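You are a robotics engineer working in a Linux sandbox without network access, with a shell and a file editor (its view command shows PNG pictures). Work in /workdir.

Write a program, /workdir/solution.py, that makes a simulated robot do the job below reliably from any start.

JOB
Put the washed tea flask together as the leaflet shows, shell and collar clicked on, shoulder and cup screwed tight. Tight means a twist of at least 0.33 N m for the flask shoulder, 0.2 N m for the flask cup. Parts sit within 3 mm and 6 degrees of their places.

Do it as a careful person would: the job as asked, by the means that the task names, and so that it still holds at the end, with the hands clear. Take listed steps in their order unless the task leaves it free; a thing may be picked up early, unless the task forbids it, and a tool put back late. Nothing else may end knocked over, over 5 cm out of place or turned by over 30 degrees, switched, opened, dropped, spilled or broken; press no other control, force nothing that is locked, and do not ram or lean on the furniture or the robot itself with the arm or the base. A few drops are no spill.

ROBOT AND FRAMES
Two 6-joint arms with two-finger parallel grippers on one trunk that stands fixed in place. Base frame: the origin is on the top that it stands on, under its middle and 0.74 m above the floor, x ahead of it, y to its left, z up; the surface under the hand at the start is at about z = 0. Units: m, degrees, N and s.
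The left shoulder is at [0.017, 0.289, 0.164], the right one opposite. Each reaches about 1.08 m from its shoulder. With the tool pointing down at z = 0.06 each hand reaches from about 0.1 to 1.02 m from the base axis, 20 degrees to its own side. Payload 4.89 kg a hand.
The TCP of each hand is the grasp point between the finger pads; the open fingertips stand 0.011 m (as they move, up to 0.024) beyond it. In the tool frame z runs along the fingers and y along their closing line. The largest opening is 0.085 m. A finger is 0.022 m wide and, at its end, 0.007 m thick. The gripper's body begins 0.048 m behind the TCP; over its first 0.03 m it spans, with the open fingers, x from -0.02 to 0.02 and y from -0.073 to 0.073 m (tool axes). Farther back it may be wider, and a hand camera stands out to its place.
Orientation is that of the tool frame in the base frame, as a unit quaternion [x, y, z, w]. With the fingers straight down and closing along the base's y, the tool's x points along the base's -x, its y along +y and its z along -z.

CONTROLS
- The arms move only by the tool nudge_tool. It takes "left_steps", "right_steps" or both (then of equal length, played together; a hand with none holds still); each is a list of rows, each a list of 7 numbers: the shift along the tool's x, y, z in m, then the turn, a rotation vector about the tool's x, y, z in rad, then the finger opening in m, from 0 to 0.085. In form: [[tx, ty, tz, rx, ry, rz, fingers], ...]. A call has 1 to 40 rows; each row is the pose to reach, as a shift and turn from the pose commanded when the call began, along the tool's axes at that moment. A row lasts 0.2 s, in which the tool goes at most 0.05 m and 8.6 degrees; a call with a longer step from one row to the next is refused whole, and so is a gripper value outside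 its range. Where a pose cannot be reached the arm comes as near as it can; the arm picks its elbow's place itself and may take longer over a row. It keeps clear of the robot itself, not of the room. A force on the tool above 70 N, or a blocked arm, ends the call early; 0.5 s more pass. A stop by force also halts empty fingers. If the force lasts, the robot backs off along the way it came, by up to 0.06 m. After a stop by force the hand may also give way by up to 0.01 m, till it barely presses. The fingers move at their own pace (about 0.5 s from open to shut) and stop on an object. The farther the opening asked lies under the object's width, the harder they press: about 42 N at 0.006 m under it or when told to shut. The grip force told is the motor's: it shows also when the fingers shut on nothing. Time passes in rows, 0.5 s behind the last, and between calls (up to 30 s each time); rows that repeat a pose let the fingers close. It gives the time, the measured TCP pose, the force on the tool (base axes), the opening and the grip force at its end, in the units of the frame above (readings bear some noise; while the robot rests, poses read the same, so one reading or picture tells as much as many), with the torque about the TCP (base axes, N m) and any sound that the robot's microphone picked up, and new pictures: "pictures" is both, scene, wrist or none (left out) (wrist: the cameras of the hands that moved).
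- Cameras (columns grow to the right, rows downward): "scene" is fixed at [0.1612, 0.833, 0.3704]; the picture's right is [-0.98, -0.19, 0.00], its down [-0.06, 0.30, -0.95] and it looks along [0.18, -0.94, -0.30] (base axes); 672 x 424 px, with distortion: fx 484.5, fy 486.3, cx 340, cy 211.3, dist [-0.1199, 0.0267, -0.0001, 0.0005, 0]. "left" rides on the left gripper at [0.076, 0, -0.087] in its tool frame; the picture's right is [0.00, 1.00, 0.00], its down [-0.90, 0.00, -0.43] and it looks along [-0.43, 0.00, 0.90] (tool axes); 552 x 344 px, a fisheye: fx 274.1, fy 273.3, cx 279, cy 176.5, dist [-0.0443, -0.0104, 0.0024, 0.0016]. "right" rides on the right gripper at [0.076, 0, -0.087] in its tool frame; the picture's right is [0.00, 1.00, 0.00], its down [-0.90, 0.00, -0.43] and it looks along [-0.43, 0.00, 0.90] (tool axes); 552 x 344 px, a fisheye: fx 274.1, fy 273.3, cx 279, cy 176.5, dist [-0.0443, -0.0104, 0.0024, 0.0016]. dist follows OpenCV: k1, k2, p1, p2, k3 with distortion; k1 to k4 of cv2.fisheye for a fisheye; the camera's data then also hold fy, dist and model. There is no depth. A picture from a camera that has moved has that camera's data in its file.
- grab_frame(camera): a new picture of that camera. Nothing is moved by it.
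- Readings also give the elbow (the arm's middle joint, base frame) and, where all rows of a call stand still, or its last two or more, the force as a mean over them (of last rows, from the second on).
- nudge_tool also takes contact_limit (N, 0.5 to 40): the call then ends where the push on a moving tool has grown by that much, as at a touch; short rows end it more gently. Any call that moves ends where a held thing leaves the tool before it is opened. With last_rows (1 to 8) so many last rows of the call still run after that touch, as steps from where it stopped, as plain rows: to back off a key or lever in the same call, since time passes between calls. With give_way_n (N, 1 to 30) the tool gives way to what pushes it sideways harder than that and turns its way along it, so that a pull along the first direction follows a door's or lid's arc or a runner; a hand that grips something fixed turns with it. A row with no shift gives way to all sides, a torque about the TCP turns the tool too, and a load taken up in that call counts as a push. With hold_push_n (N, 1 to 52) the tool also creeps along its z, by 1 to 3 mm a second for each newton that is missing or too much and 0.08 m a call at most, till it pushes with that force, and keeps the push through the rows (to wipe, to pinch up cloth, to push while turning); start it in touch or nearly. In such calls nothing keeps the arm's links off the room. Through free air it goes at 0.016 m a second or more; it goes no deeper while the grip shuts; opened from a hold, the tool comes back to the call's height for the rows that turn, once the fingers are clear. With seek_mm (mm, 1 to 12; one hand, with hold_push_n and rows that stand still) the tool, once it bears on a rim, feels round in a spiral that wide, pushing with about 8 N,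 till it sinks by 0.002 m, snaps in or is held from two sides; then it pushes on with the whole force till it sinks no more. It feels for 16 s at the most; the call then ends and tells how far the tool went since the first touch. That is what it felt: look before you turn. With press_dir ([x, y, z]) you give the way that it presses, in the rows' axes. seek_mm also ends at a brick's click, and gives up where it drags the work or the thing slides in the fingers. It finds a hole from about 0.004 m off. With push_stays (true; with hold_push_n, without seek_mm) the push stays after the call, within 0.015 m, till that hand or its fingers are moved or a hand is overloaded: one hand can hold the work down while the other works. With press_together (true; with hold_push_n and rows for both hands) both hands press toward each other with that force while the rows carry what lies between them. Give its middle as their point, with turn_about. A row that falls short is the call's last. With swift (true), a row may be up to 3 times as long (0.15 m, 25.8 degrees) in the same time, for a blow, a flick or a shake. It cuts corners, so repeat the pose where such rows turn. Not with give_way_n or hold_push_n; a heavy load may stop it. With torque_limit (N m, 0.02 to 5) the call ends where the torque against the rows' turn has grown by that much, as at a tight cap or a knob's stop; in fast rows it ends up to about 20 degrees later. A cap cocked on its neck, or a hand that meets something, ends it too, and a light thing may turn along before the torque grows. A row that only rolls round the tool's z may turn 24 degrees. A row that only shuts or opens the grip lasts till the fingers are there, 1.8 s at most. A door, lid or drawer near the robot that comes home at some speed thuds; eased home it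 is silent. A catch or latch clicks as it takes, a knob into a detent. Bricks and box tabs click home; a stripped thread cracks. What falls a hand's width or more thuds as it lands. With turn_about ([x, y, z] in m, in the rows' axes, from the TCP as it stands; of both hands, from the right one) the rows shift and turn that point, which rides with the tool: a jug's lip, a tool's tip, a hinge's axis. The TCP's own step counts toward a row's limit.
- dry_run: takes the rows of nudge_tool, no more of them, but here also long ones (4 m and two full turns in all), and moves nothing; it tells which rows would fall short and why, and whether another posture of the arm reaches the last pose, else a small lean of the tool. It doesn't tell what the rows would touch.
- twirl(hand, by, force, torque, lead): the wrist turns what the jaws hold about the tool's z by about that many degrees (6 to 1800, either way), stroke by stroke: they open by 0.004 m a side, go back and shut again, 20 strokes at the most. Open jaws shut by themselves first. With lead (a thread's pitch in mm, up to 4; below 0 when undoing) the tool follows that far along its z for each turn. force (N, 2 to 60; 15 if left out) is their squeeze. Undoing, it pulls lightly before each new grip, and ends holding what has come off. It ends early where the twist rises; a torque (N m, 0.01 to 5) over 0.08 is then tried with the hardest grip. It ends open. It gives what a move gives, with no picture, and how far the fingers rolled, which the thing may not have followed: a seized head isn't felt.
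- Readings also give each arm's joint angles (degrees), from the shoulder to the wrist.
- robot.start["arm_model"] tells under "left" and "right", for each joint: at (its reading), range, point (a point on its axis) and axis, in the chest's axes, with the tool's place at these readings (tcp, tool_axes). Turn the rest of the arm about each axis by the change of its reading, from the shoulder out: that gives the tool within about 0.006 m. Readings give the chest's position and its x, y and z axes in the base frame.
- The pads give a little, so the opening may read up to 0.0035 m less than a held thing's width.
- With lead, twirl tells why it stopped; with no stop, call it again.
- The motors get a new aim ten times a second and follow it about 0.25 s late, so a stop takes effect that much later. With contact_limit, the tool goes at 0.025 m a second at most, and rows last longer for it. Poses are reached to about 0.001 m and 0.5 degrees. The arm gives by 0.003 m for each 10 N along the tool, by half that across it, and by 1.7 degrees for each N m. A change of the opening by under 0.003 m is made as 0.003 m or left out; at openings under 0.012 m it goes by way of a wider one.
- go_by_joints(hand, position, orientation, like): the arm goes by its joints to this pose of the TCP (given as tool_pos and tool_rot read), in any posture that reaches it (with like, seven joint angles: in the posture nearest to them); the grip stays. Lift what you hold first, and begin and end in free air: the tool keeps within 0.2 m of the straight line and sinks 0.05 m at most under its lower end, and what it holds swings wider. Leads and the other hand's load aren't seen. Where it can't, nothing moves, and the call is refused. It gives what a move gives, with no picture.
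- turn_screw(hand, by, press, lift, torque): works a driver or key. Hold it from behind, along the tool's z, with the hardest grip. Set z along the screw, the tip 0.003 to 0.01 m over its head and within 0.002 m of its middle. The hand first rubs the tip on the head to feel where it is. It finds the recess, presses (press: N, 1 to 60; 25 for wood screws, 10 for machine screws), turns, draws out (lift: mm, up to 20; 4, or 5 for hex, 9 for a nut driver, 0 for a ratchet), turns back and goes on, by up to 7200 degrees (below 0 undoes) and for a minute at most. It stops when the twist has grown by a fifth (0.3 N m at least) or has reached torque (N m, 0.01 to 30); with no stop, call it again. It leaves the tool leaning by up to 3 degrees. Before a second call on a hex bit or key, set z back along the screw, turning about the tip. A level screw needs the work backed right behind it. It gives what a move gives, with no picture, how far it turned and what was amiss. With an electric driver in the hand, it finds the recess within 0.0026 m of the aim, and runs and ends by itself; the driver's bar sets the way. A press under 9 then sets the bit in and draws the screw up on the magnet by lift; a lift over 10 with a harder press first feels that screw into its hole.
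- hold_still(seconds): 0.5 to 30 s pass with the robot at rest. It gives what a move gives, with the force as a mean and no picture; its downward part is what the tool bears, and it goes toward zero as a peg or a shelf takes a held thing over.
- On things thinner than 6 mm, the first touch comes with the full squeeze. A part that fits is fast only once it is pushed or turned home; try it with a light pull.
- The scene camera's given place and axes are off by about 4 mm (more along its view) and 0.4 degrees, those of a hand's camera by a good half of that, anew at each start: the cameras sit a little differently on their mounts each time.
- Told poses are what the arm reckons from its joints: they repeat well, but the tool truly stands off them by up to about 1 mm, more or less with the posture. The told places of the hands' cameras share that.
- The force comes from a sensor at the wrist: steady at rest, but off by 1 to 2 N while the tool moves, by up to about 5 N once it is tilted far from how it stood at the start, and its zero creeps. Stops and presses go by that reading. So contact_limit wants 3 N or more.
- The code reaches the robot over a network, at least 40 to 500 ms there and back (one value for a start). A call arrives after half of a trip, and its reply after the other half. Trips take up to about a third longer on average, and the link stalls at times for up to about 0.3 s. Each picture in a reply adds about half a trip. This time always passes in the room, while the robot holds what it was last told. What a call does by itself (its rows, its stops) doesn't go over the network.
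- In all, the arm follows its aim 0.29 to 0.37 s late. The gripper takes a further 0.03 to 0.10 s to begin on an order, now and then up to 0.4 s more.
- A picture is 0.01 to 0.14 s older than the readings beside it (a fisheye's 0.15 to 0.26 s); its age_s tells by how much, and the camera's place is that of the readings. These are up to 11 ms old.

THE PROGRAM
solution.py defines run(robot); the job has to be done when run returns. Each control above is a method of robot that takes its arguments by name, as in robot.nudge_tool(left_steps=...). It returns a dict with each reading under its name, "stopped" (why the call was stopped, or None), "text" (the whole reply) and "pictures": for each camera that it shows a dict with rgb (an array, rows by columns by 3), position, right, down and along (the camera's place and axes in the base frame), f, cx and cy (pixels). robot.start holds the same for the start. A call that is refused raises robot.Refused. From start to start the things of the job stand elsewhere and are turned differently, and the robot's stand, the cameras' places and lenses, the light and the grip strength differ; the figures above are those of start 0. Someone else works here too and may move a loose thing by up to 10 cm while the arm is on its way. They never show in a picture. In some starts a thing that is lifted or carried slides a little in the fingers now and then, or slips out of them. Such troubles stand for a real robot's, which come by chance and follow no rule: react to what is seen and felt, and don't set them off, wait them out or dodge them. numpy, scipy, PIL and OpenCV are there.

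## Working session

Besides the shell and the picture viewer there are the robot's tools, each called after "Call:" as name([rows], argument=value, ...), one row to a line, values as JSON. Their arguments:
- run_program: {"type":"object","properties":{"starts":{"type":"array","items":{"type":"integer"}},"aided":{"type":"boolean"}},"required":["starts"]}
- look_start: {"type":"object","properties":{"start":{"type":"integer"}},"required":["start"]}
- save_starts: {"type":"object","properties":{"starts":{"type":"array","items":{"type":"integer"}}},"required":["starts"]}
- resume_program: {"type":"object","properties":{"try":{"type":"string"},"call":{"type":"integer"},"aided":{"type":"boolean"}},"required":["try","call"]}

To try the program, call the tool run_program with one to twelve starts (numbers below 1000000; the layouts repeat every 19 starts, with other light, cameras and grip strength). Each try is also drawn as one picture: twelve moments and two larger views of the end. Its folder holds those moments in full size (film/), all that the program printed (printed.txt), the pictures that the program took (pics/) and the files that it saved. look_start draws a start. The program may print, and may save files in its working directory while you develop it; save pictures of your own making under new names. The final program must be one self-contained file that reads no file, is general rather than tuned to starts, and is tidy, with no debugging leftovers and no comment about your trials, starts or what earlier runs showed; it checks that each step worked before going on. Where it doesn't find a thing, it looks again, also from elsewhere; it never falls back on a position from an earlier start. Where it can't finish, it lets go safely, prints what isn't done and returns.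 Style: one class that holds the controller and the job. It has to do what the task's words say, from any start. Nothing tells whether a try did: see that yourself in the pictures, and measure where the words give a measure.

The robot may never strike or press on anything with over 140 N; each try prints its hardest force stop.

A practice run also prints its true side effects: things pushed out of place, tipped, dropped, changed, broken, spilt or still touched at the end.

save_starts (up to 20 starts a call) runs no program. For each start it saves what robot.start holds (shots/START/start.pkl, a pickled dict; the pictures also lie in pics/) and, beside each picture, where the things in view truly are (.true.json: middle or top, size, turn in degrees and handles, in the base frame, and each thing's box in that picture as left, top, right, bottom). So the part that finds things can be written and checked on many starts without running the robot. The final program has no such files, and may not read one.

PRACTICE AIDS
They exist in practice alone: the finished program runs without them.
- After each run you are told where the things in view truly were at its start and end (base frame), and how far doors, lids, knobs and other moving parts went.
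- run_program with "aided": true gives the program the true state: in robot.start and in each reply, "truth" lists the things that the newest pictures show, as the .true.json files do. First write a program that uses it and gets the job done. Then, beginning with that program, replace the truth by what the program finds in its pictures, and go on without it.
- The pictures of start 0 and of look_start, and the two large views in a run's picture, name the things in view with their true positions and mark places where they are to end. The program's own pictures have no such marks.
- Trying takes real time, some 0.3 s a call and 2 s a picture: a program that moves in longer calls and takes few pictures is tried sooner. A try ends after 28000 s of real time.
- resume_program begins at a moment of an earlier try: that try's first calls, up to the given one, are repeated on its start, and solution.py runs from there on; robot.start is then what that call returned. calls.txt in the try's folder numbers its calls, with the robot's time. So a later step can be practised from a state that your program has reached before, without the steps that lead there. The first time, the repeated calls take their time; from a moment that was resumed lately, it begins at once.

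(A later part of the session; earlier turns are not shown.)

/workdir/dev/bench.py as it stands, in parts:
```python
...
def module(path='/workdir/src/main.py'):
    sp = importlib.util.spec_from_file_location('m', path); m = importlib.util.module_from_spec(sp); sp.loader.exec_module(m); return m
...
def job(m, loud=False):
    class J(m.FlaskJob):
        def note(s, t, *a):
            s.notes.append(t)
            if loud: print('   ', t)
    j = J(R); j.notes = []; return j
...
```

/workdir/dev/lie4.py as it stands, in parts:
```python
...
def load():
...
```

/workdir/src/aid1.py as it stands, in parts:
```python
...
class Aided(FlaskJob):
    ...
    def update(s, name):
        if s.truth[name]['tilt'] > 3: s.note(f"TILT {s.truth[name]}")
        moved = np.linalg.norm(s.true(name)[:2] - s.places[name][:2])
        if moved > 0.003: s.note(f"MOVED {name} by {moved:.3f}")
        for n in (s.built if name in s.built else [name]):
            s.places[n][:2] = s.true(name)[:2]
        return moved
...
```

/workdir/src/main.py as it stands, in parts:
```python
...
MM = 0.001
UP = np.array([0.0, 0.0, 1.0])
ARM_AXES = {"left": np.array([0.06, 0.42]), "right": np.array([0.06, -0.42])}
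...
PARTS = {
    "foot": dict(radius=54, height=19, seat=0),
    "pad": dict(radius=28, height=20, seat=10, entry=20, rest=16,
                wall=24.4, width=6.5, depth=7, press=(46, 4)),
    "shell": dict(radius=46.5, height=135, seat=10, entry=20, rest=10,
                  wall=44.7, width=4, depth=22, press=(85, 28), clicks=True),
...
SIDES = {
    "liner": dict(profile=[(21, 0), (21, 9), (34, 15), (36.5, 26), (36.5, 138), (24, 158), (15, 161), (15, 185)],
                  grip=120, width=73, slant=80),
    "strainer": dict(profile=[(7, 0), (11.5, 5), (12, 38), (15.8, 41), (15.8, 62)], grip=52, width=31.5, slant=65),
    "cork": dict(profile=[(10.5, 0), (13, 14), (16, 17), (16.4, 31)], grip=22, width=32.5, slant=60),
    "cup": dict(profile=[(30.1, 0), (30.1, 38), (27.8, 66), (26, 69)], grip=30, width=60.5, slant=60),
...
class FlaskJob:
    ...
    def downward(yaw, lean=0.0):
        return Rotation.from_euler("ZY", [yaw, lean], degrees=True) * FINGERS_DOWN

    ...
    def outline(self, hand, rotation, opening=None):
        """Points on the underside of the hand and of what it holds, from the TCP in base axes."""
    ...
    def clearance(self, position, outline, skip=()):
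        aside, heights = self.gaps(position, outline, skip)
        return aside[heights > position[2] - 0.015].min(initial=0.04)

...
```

Call:
run_program(starts=[220,221,222,223,224,225], aided=true)

```text
start 220: the program ran to its end; ended at 509 s after 257 calls; force stops 0; side effects: none; picture: runs/084_start220/film.png
truly, at the start (base frame, m): flask foot middle [0.297, -0.034, 0.01], turned -86.0 degrees; liner pad middle [0.261, 0.085, 0.014], turned 38.0 degrees; flask liner middle [0.47, -0.018, 0.093], turned -167.0 degrees; neck seal middle [0.26, 0.27, 0.01], turned 104.0 degrees; tea strainer middle [0.331, 0.278, 0.035], turned -12.0 degrees; flask cork middle [0.436, 0.22, 0.02], turned 138.0 degrees; flask shell middle [0.428, -0.163, 0.072], turned 98.0 degrees; flask shoulder middle [0.239, -0.206, 0.039], turned -86.0 degrees; pouring collar middle [0.232, -0.322, 0.012], turned -86.0 degrees; flask cup middle [0.357, -0.367, 0.039], turned -77.0 degrees; tea flask leaflet middle [0.644, -0.05, 0.133], turned -90.0 degrees; grey draining tray middle [0.33, -0.285, 0.006], turned -86.0 degrees; grey draining tray middle [0.338, 0.207, 0.007], turned -88.0 degrees
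truly, at the end (base frame, m): flask foot middle [0.297, -0.033, 0.01], turned -86.0 degrees; flask liner middle [0.521, -0.16, 0.037], turned -179.0 degrees; neck seal middle [0.26, 0.27, 0.01], turned 104.0 degrees; tea strainer middle [0.331, 0.278, 0.035], turned -12.0 degrees; flask cork middle [0.436, 0.22, 0.02], turned 138.0 degrees; flask shell middle [0.276, -0.034, 0.078], turned -178.0 degrees; flask shoulder middle [0.239, -0.206, 0.039], turned -86.0 degrees; pouring collar middle [0.232, -0.322, 0.012], turned -86.0 degrees; flask cup middle [0.357, -0.367, 0.039], turned -77.0 degrees; grey draining tray middle [0.33, -0.285, 0.006], turned -86.0 degrees; grey draining tray middle [0.338, 0.207, 0.007], turned -88.0 degrees
[295.2] DROPPED liner [0.521, -0.16, 0.037] tilt 90 home [ 0.47  -0.018  0.   ] call 161
[296.7] TRUTH liner [0.521, -0.16, 0.037] tilt 90
[367.8] lying liner [ 0.521 -0.161  0.039  4.721  0.006] vote 0.44
[408.6]    close [ 0.521 -0.162  0.039  4.722  0.008] vote 0.48 [0.45380603] views 2
[408.6] -> the liner lies on its side where it cannot be taken
[412.8] TRUTH liner [0.521, -0.16, 0.037] tilt 90
[479.8] lying liner [ 5.210e-01 -1.620e-01  3.900e-02  4.725e+00  4.000e-03] vote 0.43
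[509.0]    close [ 5.210e-01 -1.620e-01  3.900e-02  4.725e+00  4.000e-03] vote 0.45 [0.35025455] views 1
[509.0] -> the liner lies on its side where it cannot be taken
[509.0] FAILED liner

start 221: the program ran to its end; ended at 1524 s after 895 calls; force stops 0; side effects: none; picture: runs/084_start221/film.png
truly, at the start (base frame, m): flask foot middle [0.36, -0.072, 0.01], turned -95.0 degrees; liner pad middle [0.289, 0.057, 0.014], turned -135.0 degrees; flask liner middle [0.504, -0.072, 0.093], turned -170.0 degrees; neck seal middle [0.342, 0.15, 0.01], turned -90.0 degrees; tea strainer middle [0.357, 0.24, 0.035], turned 35.0 degrees; flask cork middle [0.288, 0.24, 0.02], turned 149.0 degrees; flask shell middle [0.424, -0.287, 0.072], turned -98.0 degrees; flask shoulder middle [0.295, -0.238, 0.039], turned -98.0 degrees; pouring collar middle [0.264, -0.351, 0.012], turned -98.0 degrees; flask cup middle [0.38, -0.45, 0.039], turned 63.0 degrees; tea flask leaflet middle [0.685, -0.08, 0.133], turned -90.0 degrees; grey draining tray middle [0.368, -0.334, 0.006], turned -98.0 degrees; grey draining tray middle [0.4, 0.165, 0.007], turned -90.0 degrees
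truly, at the end (base frame, m): flask foot middle [0.294, -0.063, 0.01], turned -96.0 degrees; flask liner middle [0.293, -0.062, 0.112], turned -166.0 degrees; tea strainer middle [0.294, -0.062, 0.193], turned 52.0 degrees; flask cork middle [0.277, 0.17, 0.02], turned 176.0 degrees; flask shell middle [0.272, -0.063, 0.078], turned -178.0 degrees; flask shoulder middle [0.294, -0.063, 0.17], turned -86.0 degrees; pouring collar middle [0.294, -0.063, 0.202], turned -116.0 degrees; flask cup middle [0.257, -0.278, 0.035], turned 135.0 degrees; grey draining tray middle [0.368, -0.334, 0.006], turned -98.0 degrees; grey draining tray middle [0.4, 0.165, 0.007], turned -90.0 degrees; purple towel middle [0.345, 0.588, 0.015], its own corners [[0.396, 0.549, 0.001], [0.367, 0.641, 0.001], [0.263, 0.679, 0.002], [0.306, 0.433, 0.012]], 44% lying open
[124.2] MOVED foot [0.36, -0.072, 0.01] -> [0.295, -0.061, 0.01] tilt 0 (pick_pad)
[212.5] SLID pad 2.4
[290.5] SLID shell 11.6
drop trouble liner the liner slipped out of the fingers
[332.6] DROPPED liner [0.503, -0.072, 0.093] tilt 0 home [ 0.504 -0.072  0.   ] call 194
[333.7] TRUTH liner [0.504, -0.069, 0.093] tilt 1
The shoulder is screwed on with 0.53 N m.
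[933.0] DROPPED strainer [0.335, 0.247, 0.035] tilt 0 home [0.344 0.22  0.004] call 560
[1022.4] DROPPED cork [0.277, 0.17, 0.02] tilt 180 home [0.288 0.24  0.004] call 622
[1023.6] TRUTH cork [0.277, 0.17, 0.02] tilt 180
[1088.3] lying cork [0.25  0.155 0.02  4.99  0.29 ] vote 0.40
[1110.9]    close [0.251 0.155 0.019 5.006 0.512] vote 0.40 [0.19636377] views 1
[1110.9] lying cork [ 0.33  -0.007  0.011  5.974  0.228] vote 0.39
[1130.4]    close [ 3.280e-01 -8.000e-03 -1.000e-03  6.037e+00  5.330e-01] vote 0.47 [0.42454601] views 1
[1130.4] -> the cork lies on its side where it cannot be taken
[1134.3] TRUTH cork [0.277, 0.17, 0.02] tilt 180
[1196.1] lying cork [0.251 0.155 0.023 4.968 0.32 ] vote 0.40
[1225.4]    close [0.249 0.157 0.015 4.944 0.527] vote 0.36 [0.26580906] views 2
[1225.4] lying cork [ 0.33  -0.007  0.012  6.024  0.198] vote 0.36
[1246.3]    close [ 3.300e-01 -8.000e-03  3.000e-03  6.009e+00  5.040e-01] vote 0.46 [0.4176552] views 1
[1246.3] -> the cork lies on its side where it cannot be taken
[1246.3] FAILED cork
[1333.8] DROPPED cup [0.257, -0.278, 0.035] tilt 95 home [ 0.379 -0.446  0.004] call 788
[1335.0] TRUTH cork [0.277, 0.17, 0.02] tilt 180
[1399.3] lying cup [ 0.256 -0.279  0.035  3.697 -0.046] vote 0.73
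[1426.8]    close [ 0.257 -0.279  0.034  3.672 -0.054] vote 0.75 [0.64599445] views 2
[1426.8] -> the cup lies on its side where it cannot be taken
[1430.7] TRUTH cork [0.277, 0.17, 0.02] tilt 180
[1493.0] lying cup [ 0.257 -0.279  0.035  3.686 -0.072] vote 0.73
[1520.7]    close [ 0.257 -0.279  0.035  3.683 -0.071] vote 0.76 [0.64573813] views 2
[1520.7] -> the cup lies on its side where it cannot be taken
[1520.7] FAILED cup
The flask is put together.

start 222: the program ran to its end; ended at 1724 s after 921 calls; force stops 0; side effects: none; picture: runs/084_start222/film.png
truly, at the start (base frame, m): flask foot middle [0.295, 0.02, 0.01], turned -90.0 degrees; liner pad middle [0.26, 0.165, 0.014], turned -90.0 degrees; flask liner middle [0.35, 0.146, 0.097], turned -109.0 degrees; neck seal middle [0.378, 0.342, 0.01], turned 112.0 degrees; tea strainer middle [0.296, 0.33, 0.035], turned 25.0 degrees; flask cork middle [0.341, 0.27, 0.02], turned 1.0 degrees; flask shell middle [0.4, -0.171, 0.072], turned -90.0 degrees; flask shoulder middle [0.265, -0.14, 0.039], turned -90.0 degrees; pouring collar middle [0.25, -0.255, 0.012], turned -90.0 degrees; flask cup middle [0.325, -0.347, 0.039], turned -112.0 degrees; tea flask leaflet middle [0.647, 0.019, 0.133], turned -89.0 degrees; grey draining tray middle [0.35, 0.265, 0.007], turned -90.0 degrees; grey draining tray middle [0.35, -0.225, 0.006], turned -90.0 degrees
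truly, at the end (base frame, m): flask foot middle [0.296, 0.019, 0.01], turned -93.0 degrees; flask liner middle [0.296, 0.02, 0.112], turned 99.0 degrees; tea strainer middle [0.258, 0.353, 0.018], turned 67.0 degrees; flask cork middle [0.309, 0.271, 0.019], turned 43.0 degrees; flask shell middle [0.275, 0.021, 0.078], turned 175.0 degrees; flask shoulder middle [0.296, 0.019, 0.17], turned -76.0 degrees; pouring collar middle [0.296, 0.019, 0.202], turned -74.0 degrees; flask cup middle [0.415, -0.582, 0.031], turned -13.0 degrees; grey draining tray middle [0.35, 0.265, 0.007], turned -90.0 degrees; grey draining tray middle [0.35, -0.225, 0.006], turned -90.0 degrees
5934147] views 2
[487.4] stand up left [0.503 0.126 0.051] [-0.17  0.02 -0.99] to [0.355 0.148 0.125] [-0.92 -0.36 -0.17]
[533.5] -> the liner lay on its side and had to be stood up
[534.6] MOVED liner [0.473, 0.131, 0.044] -> [0.33, 0.141, 0.097] tilt 0 (fit_part_liner)
[534.6] now [0.33, 0.141, 0.097] tilt 0
The shoulder is screwed on with 0.52 N m.
[886.9] MOVED cup [0.325, -0.347, 0.039] -> [0.368, -0.32, 0.039] tilt 0 (locate_collar)
[1007.0] DROPPED strainer [0.258, 0.353, 0.018] tilt 85 home [0.296 0.33  0.004] call 547
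[1008.3] TRUTH strainer [0.258, 0.353, 0.018] tilt 85
[1073.8] lying strainer [0.259 0.352 0.02  2.758 0.071] vote 0.44
[1094.0]    close [0.259 0.352 0.02  2.763 0.004] vote 0.46 [0.36470132] views 1
[1094.0] -> the strainer lies on its side where it cannot be taken
[1097.2] TRUTH strainer [0.258, 0.353, 0.018] tilt 85
[1160.5] lying strainer [ 0.531  0.188  0.029  4.784 -0.103] vote 0.42
[1183.5]    close [ 0.534  0.189  0.013  4.796 -0.112] vote 0.39 [0.23182616] views 1
[1183.5] lying strainer [ 0.533  0.15   0.022  1.477 -0.159] vote 0.41
[1203.6]    close [ 0.535  0.15   0.016  1.432 -0.447] vote 0.39 [0.22159229] views 1
[1203.6] lying strainer [0.258 0.35  0.019 2.733 0.08 ] vote 0.41
[1220.8]    close [0.257 0.352 0.018 2.757 0.162] vote 0.42 [0.2750349] views 1
[1220.8] -> the strainer is nowhere to be seen
[1220.8] FAILED strainer
[1251.3] DROPPED cork [0.309, 0.271, 0.019] tilt 75 home [0.341 0.27  0.004] call 676
[1252.6] TRUTH strainer [0.258, 0.353, 0.018] tilt 85
[1317.8] lying cork [0.309 0.269 0.019 2.487 0.162] vote 0.54
[1338.6]    close [0.309 0.27  0.02  2.487 0.23 ] vote 0.56 [0.42592223] views 1
[1338.6] -> the cork lies on its side where it cannot be taken
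[1341.6] TRUTH strainer [0.258, 0.353, 0.018] tilt 85
[1404.8] lying cork [0.31  0.269 0.019 2.498 0.151] vote 0.54
[1433.7]    close [0.309 0.27  0.019 2.498 0.192] vote 0.57 [0.50425901] views 2
[1433.7] -> the cork lies on its side where it cannot be taken
[1433.7] FAILED cork
[1524.0] DROPPED cup [0.415, -0.582, 0.031] tilt 95 home [ 0.367 -0.32   0.004] call 834
[1525.3] TRUTH strainer [0.258, 0.353, 0.018] tilt 85
[1591.2] lying cup [ 0.575 -0.128  0.039  1.561 -0.264] vote 0.47
[1622.0] -> the right hand did not get where it should
[1623.1] TRUTH strainer [0.258, 0.353, 0.018] tilt 85
[1691.2] lying cup [ 0.578 -0.133  0.043  1.627 -0.064] vote 0.46
[1719.3] -> the right hand did not get where it should
[1719.3] FAILED cup
The flask is put together.

start 223: the program ran to its end; ended at 718 s after 345 calls; force stops 0; side effects: none; picture: runs/084_start223/film.png
truly, at the start (base frame, m): flask foot middle [0.345, 0.063, 0.01], turned -64.0 degrees; liner pad middle [0.296, 0.223, 0.014], turned 47.0 degrees; flask liner middle [0.481, 0.196, 0.097], turned 163.0 degrees; neck seal middle [0.386, 0.331, 0.01], turned 66.0 degrees; tea strainer middle [0.439, 0.416, 0.035], turned -172.0 degrees; flask cork middle [0.302, 0.453, 0.02], turned -85.0 degrees; flask shell middle [0.406, -0.138, 0.072], turned 110.0 degrees; flask shoulder middle [0.27, -0.115, 0.039], turned -95.0 degrees; pouring collar middle [0.246, -0.228, 0.012], turned -95.0 degrees; flask cup middle [0.436, -0.293, 0.039], turned -95.0 degrees; tea flask leaflet middle [0.684, 0.068, 0.133], turned -91.0 degrees; grey draining tray middle [0.4, 0.315, 0.007], turned -90.0 degrees; grey draining tray middle [0.348, -0.207, 0.006], turned -95.0 degrees
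truly, at the end (base frame, m): flask foot middle [0.345, 0.063, 0.01], turned -64.0 degrees; flask liner middle [0.522, 0.304, 0.041], turned 17.0 degrees; neck seal middle [0.386, 0.331, 0.01], turned 66.0 degrees; tea strainer middle [0.439, 0.416, 0.035], turned -172.0 degrees; flask cork middle [0.302, 0.453, 0.02], turned -85.0 degrees; flask shell middle [0.324, 0.063, 0.078], turned -178.0 degrees; flask shoulder middle [0.27, -0.115, 0.039], turned -95.0 degrees; pouring collar middle [0.246, -0.228, 0.012], turned -95.0 degrees; flask cup middle [0.436, -0.293, 0.039], turned -95.0 degrees; grey draining tray middle [0.4, 0.315, 0.007], turned -90.0 degrees; grey draining tray middle [0.348, -0.207, 0.006], turned -95.0 degrees
[398.8] DROPPED liner [0.522, 0.304, 0.041] tilt 90 home [0.482 0.195 0.004] call 219
[400.7] TRUTH liner [0.522, 0.304, 0.041] tilt 90
[476.9] lying liner [0.526 0.306 0.043 1.947 0.023] vote 0.32
[509.0]    close [0.526 0.306 0.043 1.954 0.027] vote 0.34 [0.25876833] views 1
[509.0] lying liner [0.513 0.251 0.046 1.747 0.083] vote 0.26
[536.7]    close [ 0.517  0.262  0.027  1.79  -0.   ] vote 0.27 [0.21619583] views 2
[536.7] lying liner [ 0.149 -0.208  0.034  4.71   0.104] vote 0.26
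[564.5]    close [ 0.144 -0.201  0.021  4.652 -0.089] vote 0.21 [0.13752926] views 2
[564.5] -> the liner is nowhere to be seen
[567.7] TRUTH liner [0.522, 0.304, 0.041] tilt 90
[641.3] lying liner [0.526 0.306 0.04  1.935 0.035] vote 0.31
[672.7]    close [0.526 0.306 0.041 1.944 0.029] vote 0.33 [0.26023777] views 1
[672.7] lying liner [ 0.15  -0.211  0.044  4.625 -0.249] vote 0.27
[690.1]    close [ 0.146 -0.19   0.026  7.665  0.391] vote 0.21 [0.06804714] views 1
[690.1] lying liner [ 0.333  0.428  0.037 -0.084  0.055] vote 0.26
[718.2]    close [ 0.335  0.43   0.035 -0.061  0.26 ] vote 0.24 [0.18789593] views 2
[718.2] -> the liner is nowhere to be seen
[718.2] FAILED liner

start 224: the program ran to its end; ended at 1807 s after 911 calls; force stops 0; side effects: none; picture: runs/084_start224/film.png
truly, at the start (base frame, m): flask foot middle [0.304, -0.085, 0.01], turned 8.0 degrees; liner pad middle [0.31, 0.065, 0.014], turned -90.0 degrees; flask liner middle [0.409, 0.038, 0.097], turned -4.0 degrees; neck seal middle [0.394, 0.285, 0.01], turned 27.0 degrees; tea strainer middle [0.46, 0.256, 0.035], turned -23.0 degrees; flask cork middle [0.503, 0.182, 0.02], turned -58.0 degrees; flask shell middle [0.409, -0.311, 0.072], turned -91.0 degrees; flask shoulder middle [0.275, -0.278, 0.039], turned -91.0 degrees; pouring collar middle [0.258, -0.393, 0.012], turned -91.0 degrees; flask cup middle [0.374, -0.436, 0.039], turned 50.0 degrees; grey draining tray middle [0.359, -0.365, 0.006], turned -91.0 degrees; tea flask leaflet middle [0.686, -0.101, 0.133], turned -90.0 degrees; grey draining tray middle [0.4, 0.165, 0.007], turned -90.0 degrees
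truly, at the end (base frame, m): flask foot middle [0.303, -0.085, 0.01], turned 8.0 degrees; flask liner middle [0.303, -0.086, 0.112], turned 103.0 degrees; tea strainer middle [0.303, -0.086, 0.193], turned -16.0 degrees; flask cork middle [0.515, 0.215, 0.02], turned 5.0 degrees; flask shell middle [0.282, -0.084, 0.078], turned 178.0 degrees; flask shoulder middle [0.303, -0.085, 0.17], turned -85.0 degrees; pouring collar middle [0.303, -0.085, 0.202], turned -99.0 degrees; flask cup middle [0.483, -0.791, 0.031], turned -133.0 degrees; grey draining tray middle [0.359, -0.365, 0.006], turned -91.0 degrees; grey draining tray middle [0.4, 0.165, 0.007], turned -90.0 degrees; purple towel middle [0.345, 0.588, 0.015], its own corners [[0.396, 0.549, 0.001], [0.367, 0.641, 0.001], [0.263, 0.679, 0.002], [0.306, 0.433, 0.012]], 44% lying open
[392.4] DROPPED liner [0.36, 0.124, 0.041] tilt 90 home [0.41  0.036 0.004] call 222
[394.0] TRUTH liner [0.36, 0.124, 0.041] tilt 90
[467.1] lying liner [0.36  0.125 0.034 1.905 0.072] vote 0.45
[508.1]    close [0.359 0.125 0.032 1.908 0.082] vote 0.44 [0.34581391] views 2
[508.1] stand up left [0.35  0.151 0.04 ] [ 0.03 -0.09 -1.  ] to [0.414 0.039 0.125] [-0.73 -0.66 -0.17]
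[553.0] -> the liner lay on its side and had to be stood up
[554.2] MOVED liner [0.36, 0.124, 0.041] -> [0.423, 0.043, 0.097] tilt 0 (fit_part_liner)
[554.2] now [0.423, 0.043, 0.097] tilt 0
The shoulder is screwed on with 0.54 N m.
[1125.3] DROPPED strainer [0.446, 0.205, 0.035] tilt 0 home [0.455 0.232 0.004] call 610
[1228.8] DROPPED cork [0.515, 0.215, 0.02] tilt 88 home [0.503 0.182 0.004] call 673
[1230.4] TRUTH cork [0.515, 0.215, 0.02] tilt 88
[1302.3] lying cork [0.515 0.215 0.02  1.708 0.05 ] vote 0.58
[1325.0]    close [0.515 0.215 0.02  1.698 0.045] vote 0.59 [0.43413561] views 1
[1325.0] -> the cork lies on its side where it cannot be taken
[1328.7] TRUTH cork [0.515, 0.215, 0.02] tilt 88
[1398.3] lying cork [0.515 0.215 0.02  1.695 0.013] vote 0.57
[1427.9]    close [0.515 0.215 0.02  1.691 0.016] vote 0.58 [0.51146009] views 2
[1427.9] -> the cork lies on its side where it cannot be taken
[1427.9] FAILED cork
[1463.1] DROPPED cup [0.483, -0.791, 0.031] tilt 95 home [ 0.374 -0.436  0.004] call 788
[1464.7] TRUTH cork [0.515, 0.215, 0.02] tilt 88
[1536.6] lying cup [ 0.557 -0.265  0.017  1.572  0.006] vote 0.45
[1578.6]    close [ 0.56  -0.273  0.006  1.575  0.176] vote 0.53 [0.49868527] views 2
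[1578.6] stand up right [ 0.56  -0.275  0.01 ] [ 0.   -0.34 -0.94] to [ 0.374 -0.432  0.037] [-0.04 -0.86 -0.5 ]
[1611.0] -> the fingers met something above the cup
[1612.3] TRUTH cork [0.515, 0.215, 0.02] tilt 88
[1687.4] lying cup [0.597 0.184 0.026 4.622 0.178] vote 0.43
[1724.8]    close [ 0.597  0.187  0.021  4.675 -0.064] vote 0.40 [0.21339373] views 1
[1724.8] lying cup [ 0.554 -0.255  0.051  1.579  0.016] vote 0.45
[1763.7]    close [ 0.558 -0.259  0.039  4.717  0.212] vote 0.32 [0.20891813] views 2
[1763.7] lying cup [ 0.593  0.249  0.036  4.729 -0.32 ] vote 0.40
[1806.5]    close [ 0.6    0.243  0.015  4.7   -0.239] vote 0.33 [0.22906231] views 2
[1806.5] -> the cup is nowhere to be seen
[1806.5] FAILED cup
The flask is put together.

start 225: the program ran to its end; ended at 534 s after 278 calls; force stops 0; side effects: none; picture: runs/084_start225/film.png
truly, at the start (base frame, m): flask foot middle [0.361, 0.03, 0.01], turned -93.0 degrees; liner pad middle [0.272, 0.174, 0.014], turned -90.0 degrees; flask liner middle [0.489, 0.008, 0.093], turned 167.0 degrees; neck seal middle [0.306, 0.396, 0.01], turned 20.0 degrees; tea strainer middle [0.312, 0.254, 0.035], turned -136.0 degrees; flask cork middle [0.497, 0.254, 0.02], turned -8.0 degrees; flask shell middle [0.415, -0.181, 0.072], turned 142.0 degrees; flask shoulder middle [0.265, -0.145, 0.039], turned -96.0 degrees; pouring collar middle [0.238, -0.258, 0.012], turned -96.0 degrees; flask cup middle [0.408, -0.358, 0.039], turned -175.0 degrees; tea flask leaflet middle [0.686, 0.046, 0.133], turned -89.0 degrees; grey draining tray middle [0.4, 0.265, 0.007], turned -90.0 degrees; grey draining tray middle [0.341, -0.238, 0.006], turned -96.0 degrees
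truly, at the end (base frame, m): flask foot middle [0.361, 0.03, 0.01], turned -93.0 degrees; flask liner middle [0.585, 0.123, 0.044], turned 179.0 degrees; neck seal middle [0.306, 0.396, 0.01], turned 20.0 degrees; tea strainer middle [0.312, 0.254, 0.035], turned -136.0 degrees; flask cork middle [0.497, 0.254, 0.02], turned -8.0 degrees; flask shell middle [0.34, 0.029, 0.078], turned -177.0 degrees; flask shoulder middle [0.265, -0.145, 0.039], turned -96.0 degrees; pouring collar middle [0.238, -0.258, 0.012], turned -96.0 degrees; flask cup middle [0.408, -0.358, 0.039], turned -175.0 degrees; grey draining tray middle [0.4, 0.265, 0.007], turned -90.0 degrees; grey draining tray middle [0.341, -0.238, 0.006], turned -96.0 degrees
[298.6] DROPPED liner [0.585, 0.123, 0.044] tilt 91 home [0.488 0.006 0.   ] call 182
[300.0] TRUTH liner [0.585, 0.123, 0.044] tilt 91
[366.8] lying liner [0.585 0.123 0.045 1.575 0.043] vote 0.37
[414.6]    close [0.585 0.123 0.047 1.569 0.048] vote 0.44 [0.43067586] views 1
[414.6] -> the liner lies on its side where it cannot be taken
[417.6] TRUTH liner [0.585, 0.123, 0.044] tilt 91
[480.6] lying liner [0.585 0.123 0.045 1.573 0.016] vote 0.41
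[533.5]    close [5.840e-01 1.230e-01 4.600e-02 1.567e+00 1.000e-03] vote 0.48 [0.4777084] views 2
[533.5] -> the liner lies on its side where it cannot be taken
[533.5] FAILED liner
```

```bash
cd /workdir && echo "slips by part:"; grep -l "slipped out" runs/*/printed.txt | while read f; do d=$(dirname $f); echo "$d $(grep -o 'the [a-z]* slipped out' $f | sort -u | tr '\n' ' ') $(grep TRUTH $f | head -1 | cut -c1-70) $(tail -1 $f | cut -c1-60)"; done; ls runs | wc -l; grep -l "put together" runs/*/printed.txt | wc -l
```

```text
slips by part:
runs/028_start123 the liner slipped out   TypeError: catching classes that do not inherit from BaseExc
runs/040_start127 the shell slipped out  [201.3] TRUTH shell [0.556, -0.278, 0.043] tilt 96 Stopped because the shell is nowhere to be seen. Not fitted:
runs/040_start130 the strainer slipped out  [819.2] TRUTH strainer [0.312, 0.256, 0.035] tilt 0 WATCHDOG
runs/040_start136 the seal slipped out  [375.3] TRUTH seal [0.19, 0.288, 0.01] tilt 0 Stopped because the seal slipped out of the fingers. Not fit
runs/046_start136 the liner slipped out  [287.4] TRUTH liner [0.312, 0.133, 0.097] tilt 0 The flask is put together.
runs/047_start131 the seal slipped out the shoulder slipped out  [624.1] TRUTH seal [0.392, 0.378, 0.332] tilt 18 The flask is put together.
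runs/048_start139 the pad slipped out   The flask is put together.
runs/051_start3 the seal slipped out   [-1 -2  0] [0 0 0] the seal slipped out of the fingers
runs/070_start167 the seal slipped out  [385.1] TRUTH seal [0.496, -0.002, 0.021] tilt 90 WATCHDOG
runs/070_start170 the shell slipped out  [198.2] TRUTH shell [0.426, -0.285, 0.072] tilt 0 pull -7.1 ('foot', 0.008) ('shell', 0.018) ('shoulder', 0.14
runs/072_start178 the shoulder slipped out  [452.3] TRUTH shoulder [0.3, -0.217, 0.039] tilt 0 pull -6.2 ('foot', 0.007) ('shell', 0.018) ('shoulder', 0.14
runs/072_start179 the liner slipped out  [369.7] TRUTH liner [0.359, 0.237, 0.041] tilt 90 Stopped because the liner is nowhere to be seen. Not fitted:
runs/074_start507 the pad slipped out  [127.6] TRUTH pad [0.26, 0.174, 0.014] tilt 0 pull -6.2 ('foot', 0.005) ('shell', 0.015) ('shoulder', 0.14
runs/081_start207 the liner slipped out   KeyError: 'liner'
runs/084_start221 the liner slipped out  [333.7] TRUTH liner [0.504, -0.069, 0.093] tilt 1 The flask is put together.
213
90
```

```bash
cd /workdir && cat > dev/sl1.py <<'EOF'
import sys; sys.path.insert(0,'dev')
from bench import *
np.set_printoptions(precision=3)
m=module(); MM=0.001; UP=m.UP
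cases=[('084_start220',161,'liner',[0.521,-0.162,0.039,4.722,0.008]),('084_start225',182,'liner',[0.585,0.123,0.047,1.569,0.048]),('084_start223',219,'liner',[0.526,0.306,0.043,1.954,0.027]),
('084_start221',788,'cup',[0.257,-0.279,0.034,3.672,-0.054]),('084_start222',547,'strainer',[0.259,0.352,0.02,2.763,0.1]),('084_start222',676,'cork',[0.309,0.27,0.02,2.487,0.23]),('084_start224',673,'cork',[0.515,0.215,0.02,1.698,0.045])]
for r,c,name,pose in cases:
    j=job(m); j.__dict__.update(pickle.load(open(f'runs/{r}/state_{c}.pkl','rb'))); pose=np.array(pose); j.places.pop(name,None)
    side,home=m.SIDES[name],j.homes[name]; print(r,name,'home',home,'foot',j.places['foot'])
    lying=Rotation.from_euler("ZY",[pose[3],np.pi/2-pose[4]])
    hand='left' if pose[1]>j.places['foot'][1] else 'right'; own=1 if hand=='left' else -1
    def parts(p,r):
        o=j.outline(hand,r,0.085); return np.array([j.clearance(p,o),p[2]+o[:,2].min()+0.01,m.BACK+0.05-(p+r.apply(m.WRIST))[0]])
    outward=np.degrees(np.arctan2(*(home[:2]-m.ARM_AXES[hand])[::-1]))
    for slant in (j.downward(180,side['slant']),j.downward(0,-side['slant'])):
        grip=side['grip']*MM*UP-slant.apply([0,0,0.005])
        taking=pose[:3]+lying.apply(grip-m.PARTS[name]['height']/2*MM*UP),lying*slant
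        print('  take',parts(*taking),'camera z',slant.apply(m.CAMERA)[2].round(3))
        for turn in (-90,90,-65,65):
            spin=Rotation.from_euler('z',outward+180+turn,degrees=True); setting=home+spin.apply(grip),spin*slant
            wrist=setting[0]+setting[1].apply(m.WRIST)
            print('      set',turn,parts(*setting),round(own*(wrist-j.places['foot'])[1],2))
EOF
python dev/sl1.py
```

```text
084_start220 liner home [ 0.47  -0.018  0.   ] foot [ 0.297 -0.034  0.   ]
  take [0.04  0.042 0.078] camera z 0.09
      set -90 [ 0.04   0.104 -0.04 ] 0.16
      set 90 [0.04  0.104 0.3  ] -0.19
      set -65 [ 0.04   0.104 -0.098] 0.07
      set 65 [0.04  0.104 0.211] -0.25
  take [0.04  0.042 0.078] camera z -0.06
      set -90 [ 0.04   0.044 -0.04 ] 0.16
      set 90 [0.04  0.044 0.3  ] -0.19
      set -65 [ 0.04   0.044 -0.098] 0.07
      set 65 [0.04  0.044 0.211] -0.25
084_start225 liner home [0.488 0.006 0.   ] foot [0.361 0.031 0.   ]
  take [0.04  0.051 0.015] camera z 0.09
      set -90 [-0.005  0.104  0.281] -0.2
      set 90 [ 0.04   0.104 -0.057] 0.15
      set -65 [0.013 0.104 0.191] -0.25
      set 65 [ 0.04   0.104 -0.115] 0.06
  take [0.04  0.051 0.015] camera z -0.06
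      set -90 [-0.005  0.044  0.281] -0.2
      set 90 [ 0.04   0.044 -0.057] 0.15
      set -65 [0.013 0.044 0.191] -0.25
      set 65 [ 0.04   0.044 -0.115] 0.06
084_start223 liner home [0.482 0.195 0.004] foot [0.345 0.063 0.   ]
  take [0.04  0.046 0.098] camera z 0.09
      set -90 [0.04  0.108 0.232] -0.08
      set 90 [0.04  0.108 0.004] 0.35
      set -65 [0.04  0.108 0.131] -0.11
      set 65 [ 0.04   0.108 -0.076] 0.28
  take [0.04  0.046 0.098] camera z -0.06
      set -90 [0.04  0.048 0.232] -0.08
      set 90 [0.04  0.048 0.004] 0.35
      set -65 [0.04  0.048 0.131] -0.11
      set 65 [ 0.04   0.048 -0.076] 0.28
084_start221 cup home [ 0.379 -0.446  0.004] foot [ 0.294 -0.063  0.   ]
  take [0.04  0.033 0.455] camera z 0.109
      set -90 [0.04  0.031 0.238] 0.6
      set 90 [0.04  0.031 0.204] 0.17
      set -65 [0.04  0.031 0.147] 0.58
      set 65 [0.04  0.031 0.115] 0.2
  take [0.04  0.033 0.455] camera z -0.022
      set -90 [ 0.04  -0.008  0.238] 0.6
      set 90 [ 0.04  -0.008  0.204] 0.17
      set -65 [ 0.04  -0.008  0.147] 0.58
      set 65 [ 0.04  -0.008  0.115] 0.2
084_start222 strainer home [0.296 0.33  0.004] foot [0.296 0.02  0.   ]
  take [0.04  0.023 0.436] camera z 0.106
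      set -90 [0.028 0.054 0.384] 0.1
      set 90 [0.027 0.054 0.224] 0.52
      set -65 [0.04  0.054 0.288] 0.09
      set 65 [0.012 0.054 0.143] 0.47
  take [0.04  0.023 0.436] camera z -0.032
      set -90 [0.028 0.005 0.384] 0.1
      set 90 [0.027 0.005 0.224] 0.52
      set -65 [0.004 0.005 0.288] 0.09
      set 65 [0.012 0.005 0.143] 0.47
084_start222 cork home [0.341 0.27  0.004] foot [0.296 0.02  0.   ]
  take [0.04  0.023 0.353] camera z 0.109
      set -90 [0.04  0.023 0.36 ] 0.06
      set 90 [0.04  0.023 0.158] 0.44
      set -65 [0.04  0.023 0.271] 0.04
      set 65 [0.04  0.023 0.088] 0.38
  take [0.04  0.023 0.353] camera z -0.022
      set -90 [ 0.04  -0.016  0.36 ] 0.06
      set 90 [ 0.04  -0.016  0.158] 0.44
      set -65 [ 0.04  -0.016  0.271] 0.04
      set 65 [ 0.04  -0.016  0.088] 0.38
084_start224 cork home [0.503 0.182 0.004] foot [ 0.304 -0.085 -0.   ]
  take [0.04 0.02 0.1 ] camera z 0.109
      set -90 [0.04  0.023 0.198] 0.08
      set 90 [ 0.04   0.023 -0.004] 0.46
      set -65 [0.04  0.023 0.109] 0.05
      set 65 [ 0.04   0.023 -0.074] 0.4
  take [0.04 0.02 0.1 ] camera z -0.022
      set -90 [ 0.04  -0.016  0.198] 0.08
      set 90 [ 0.04  -0.016 -0.004] 0.46
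      set -65 [ 0.04  -0.016  0.109] 0.05
      set 65 [ 0.04  -0.016 -0.074] 0.4
```

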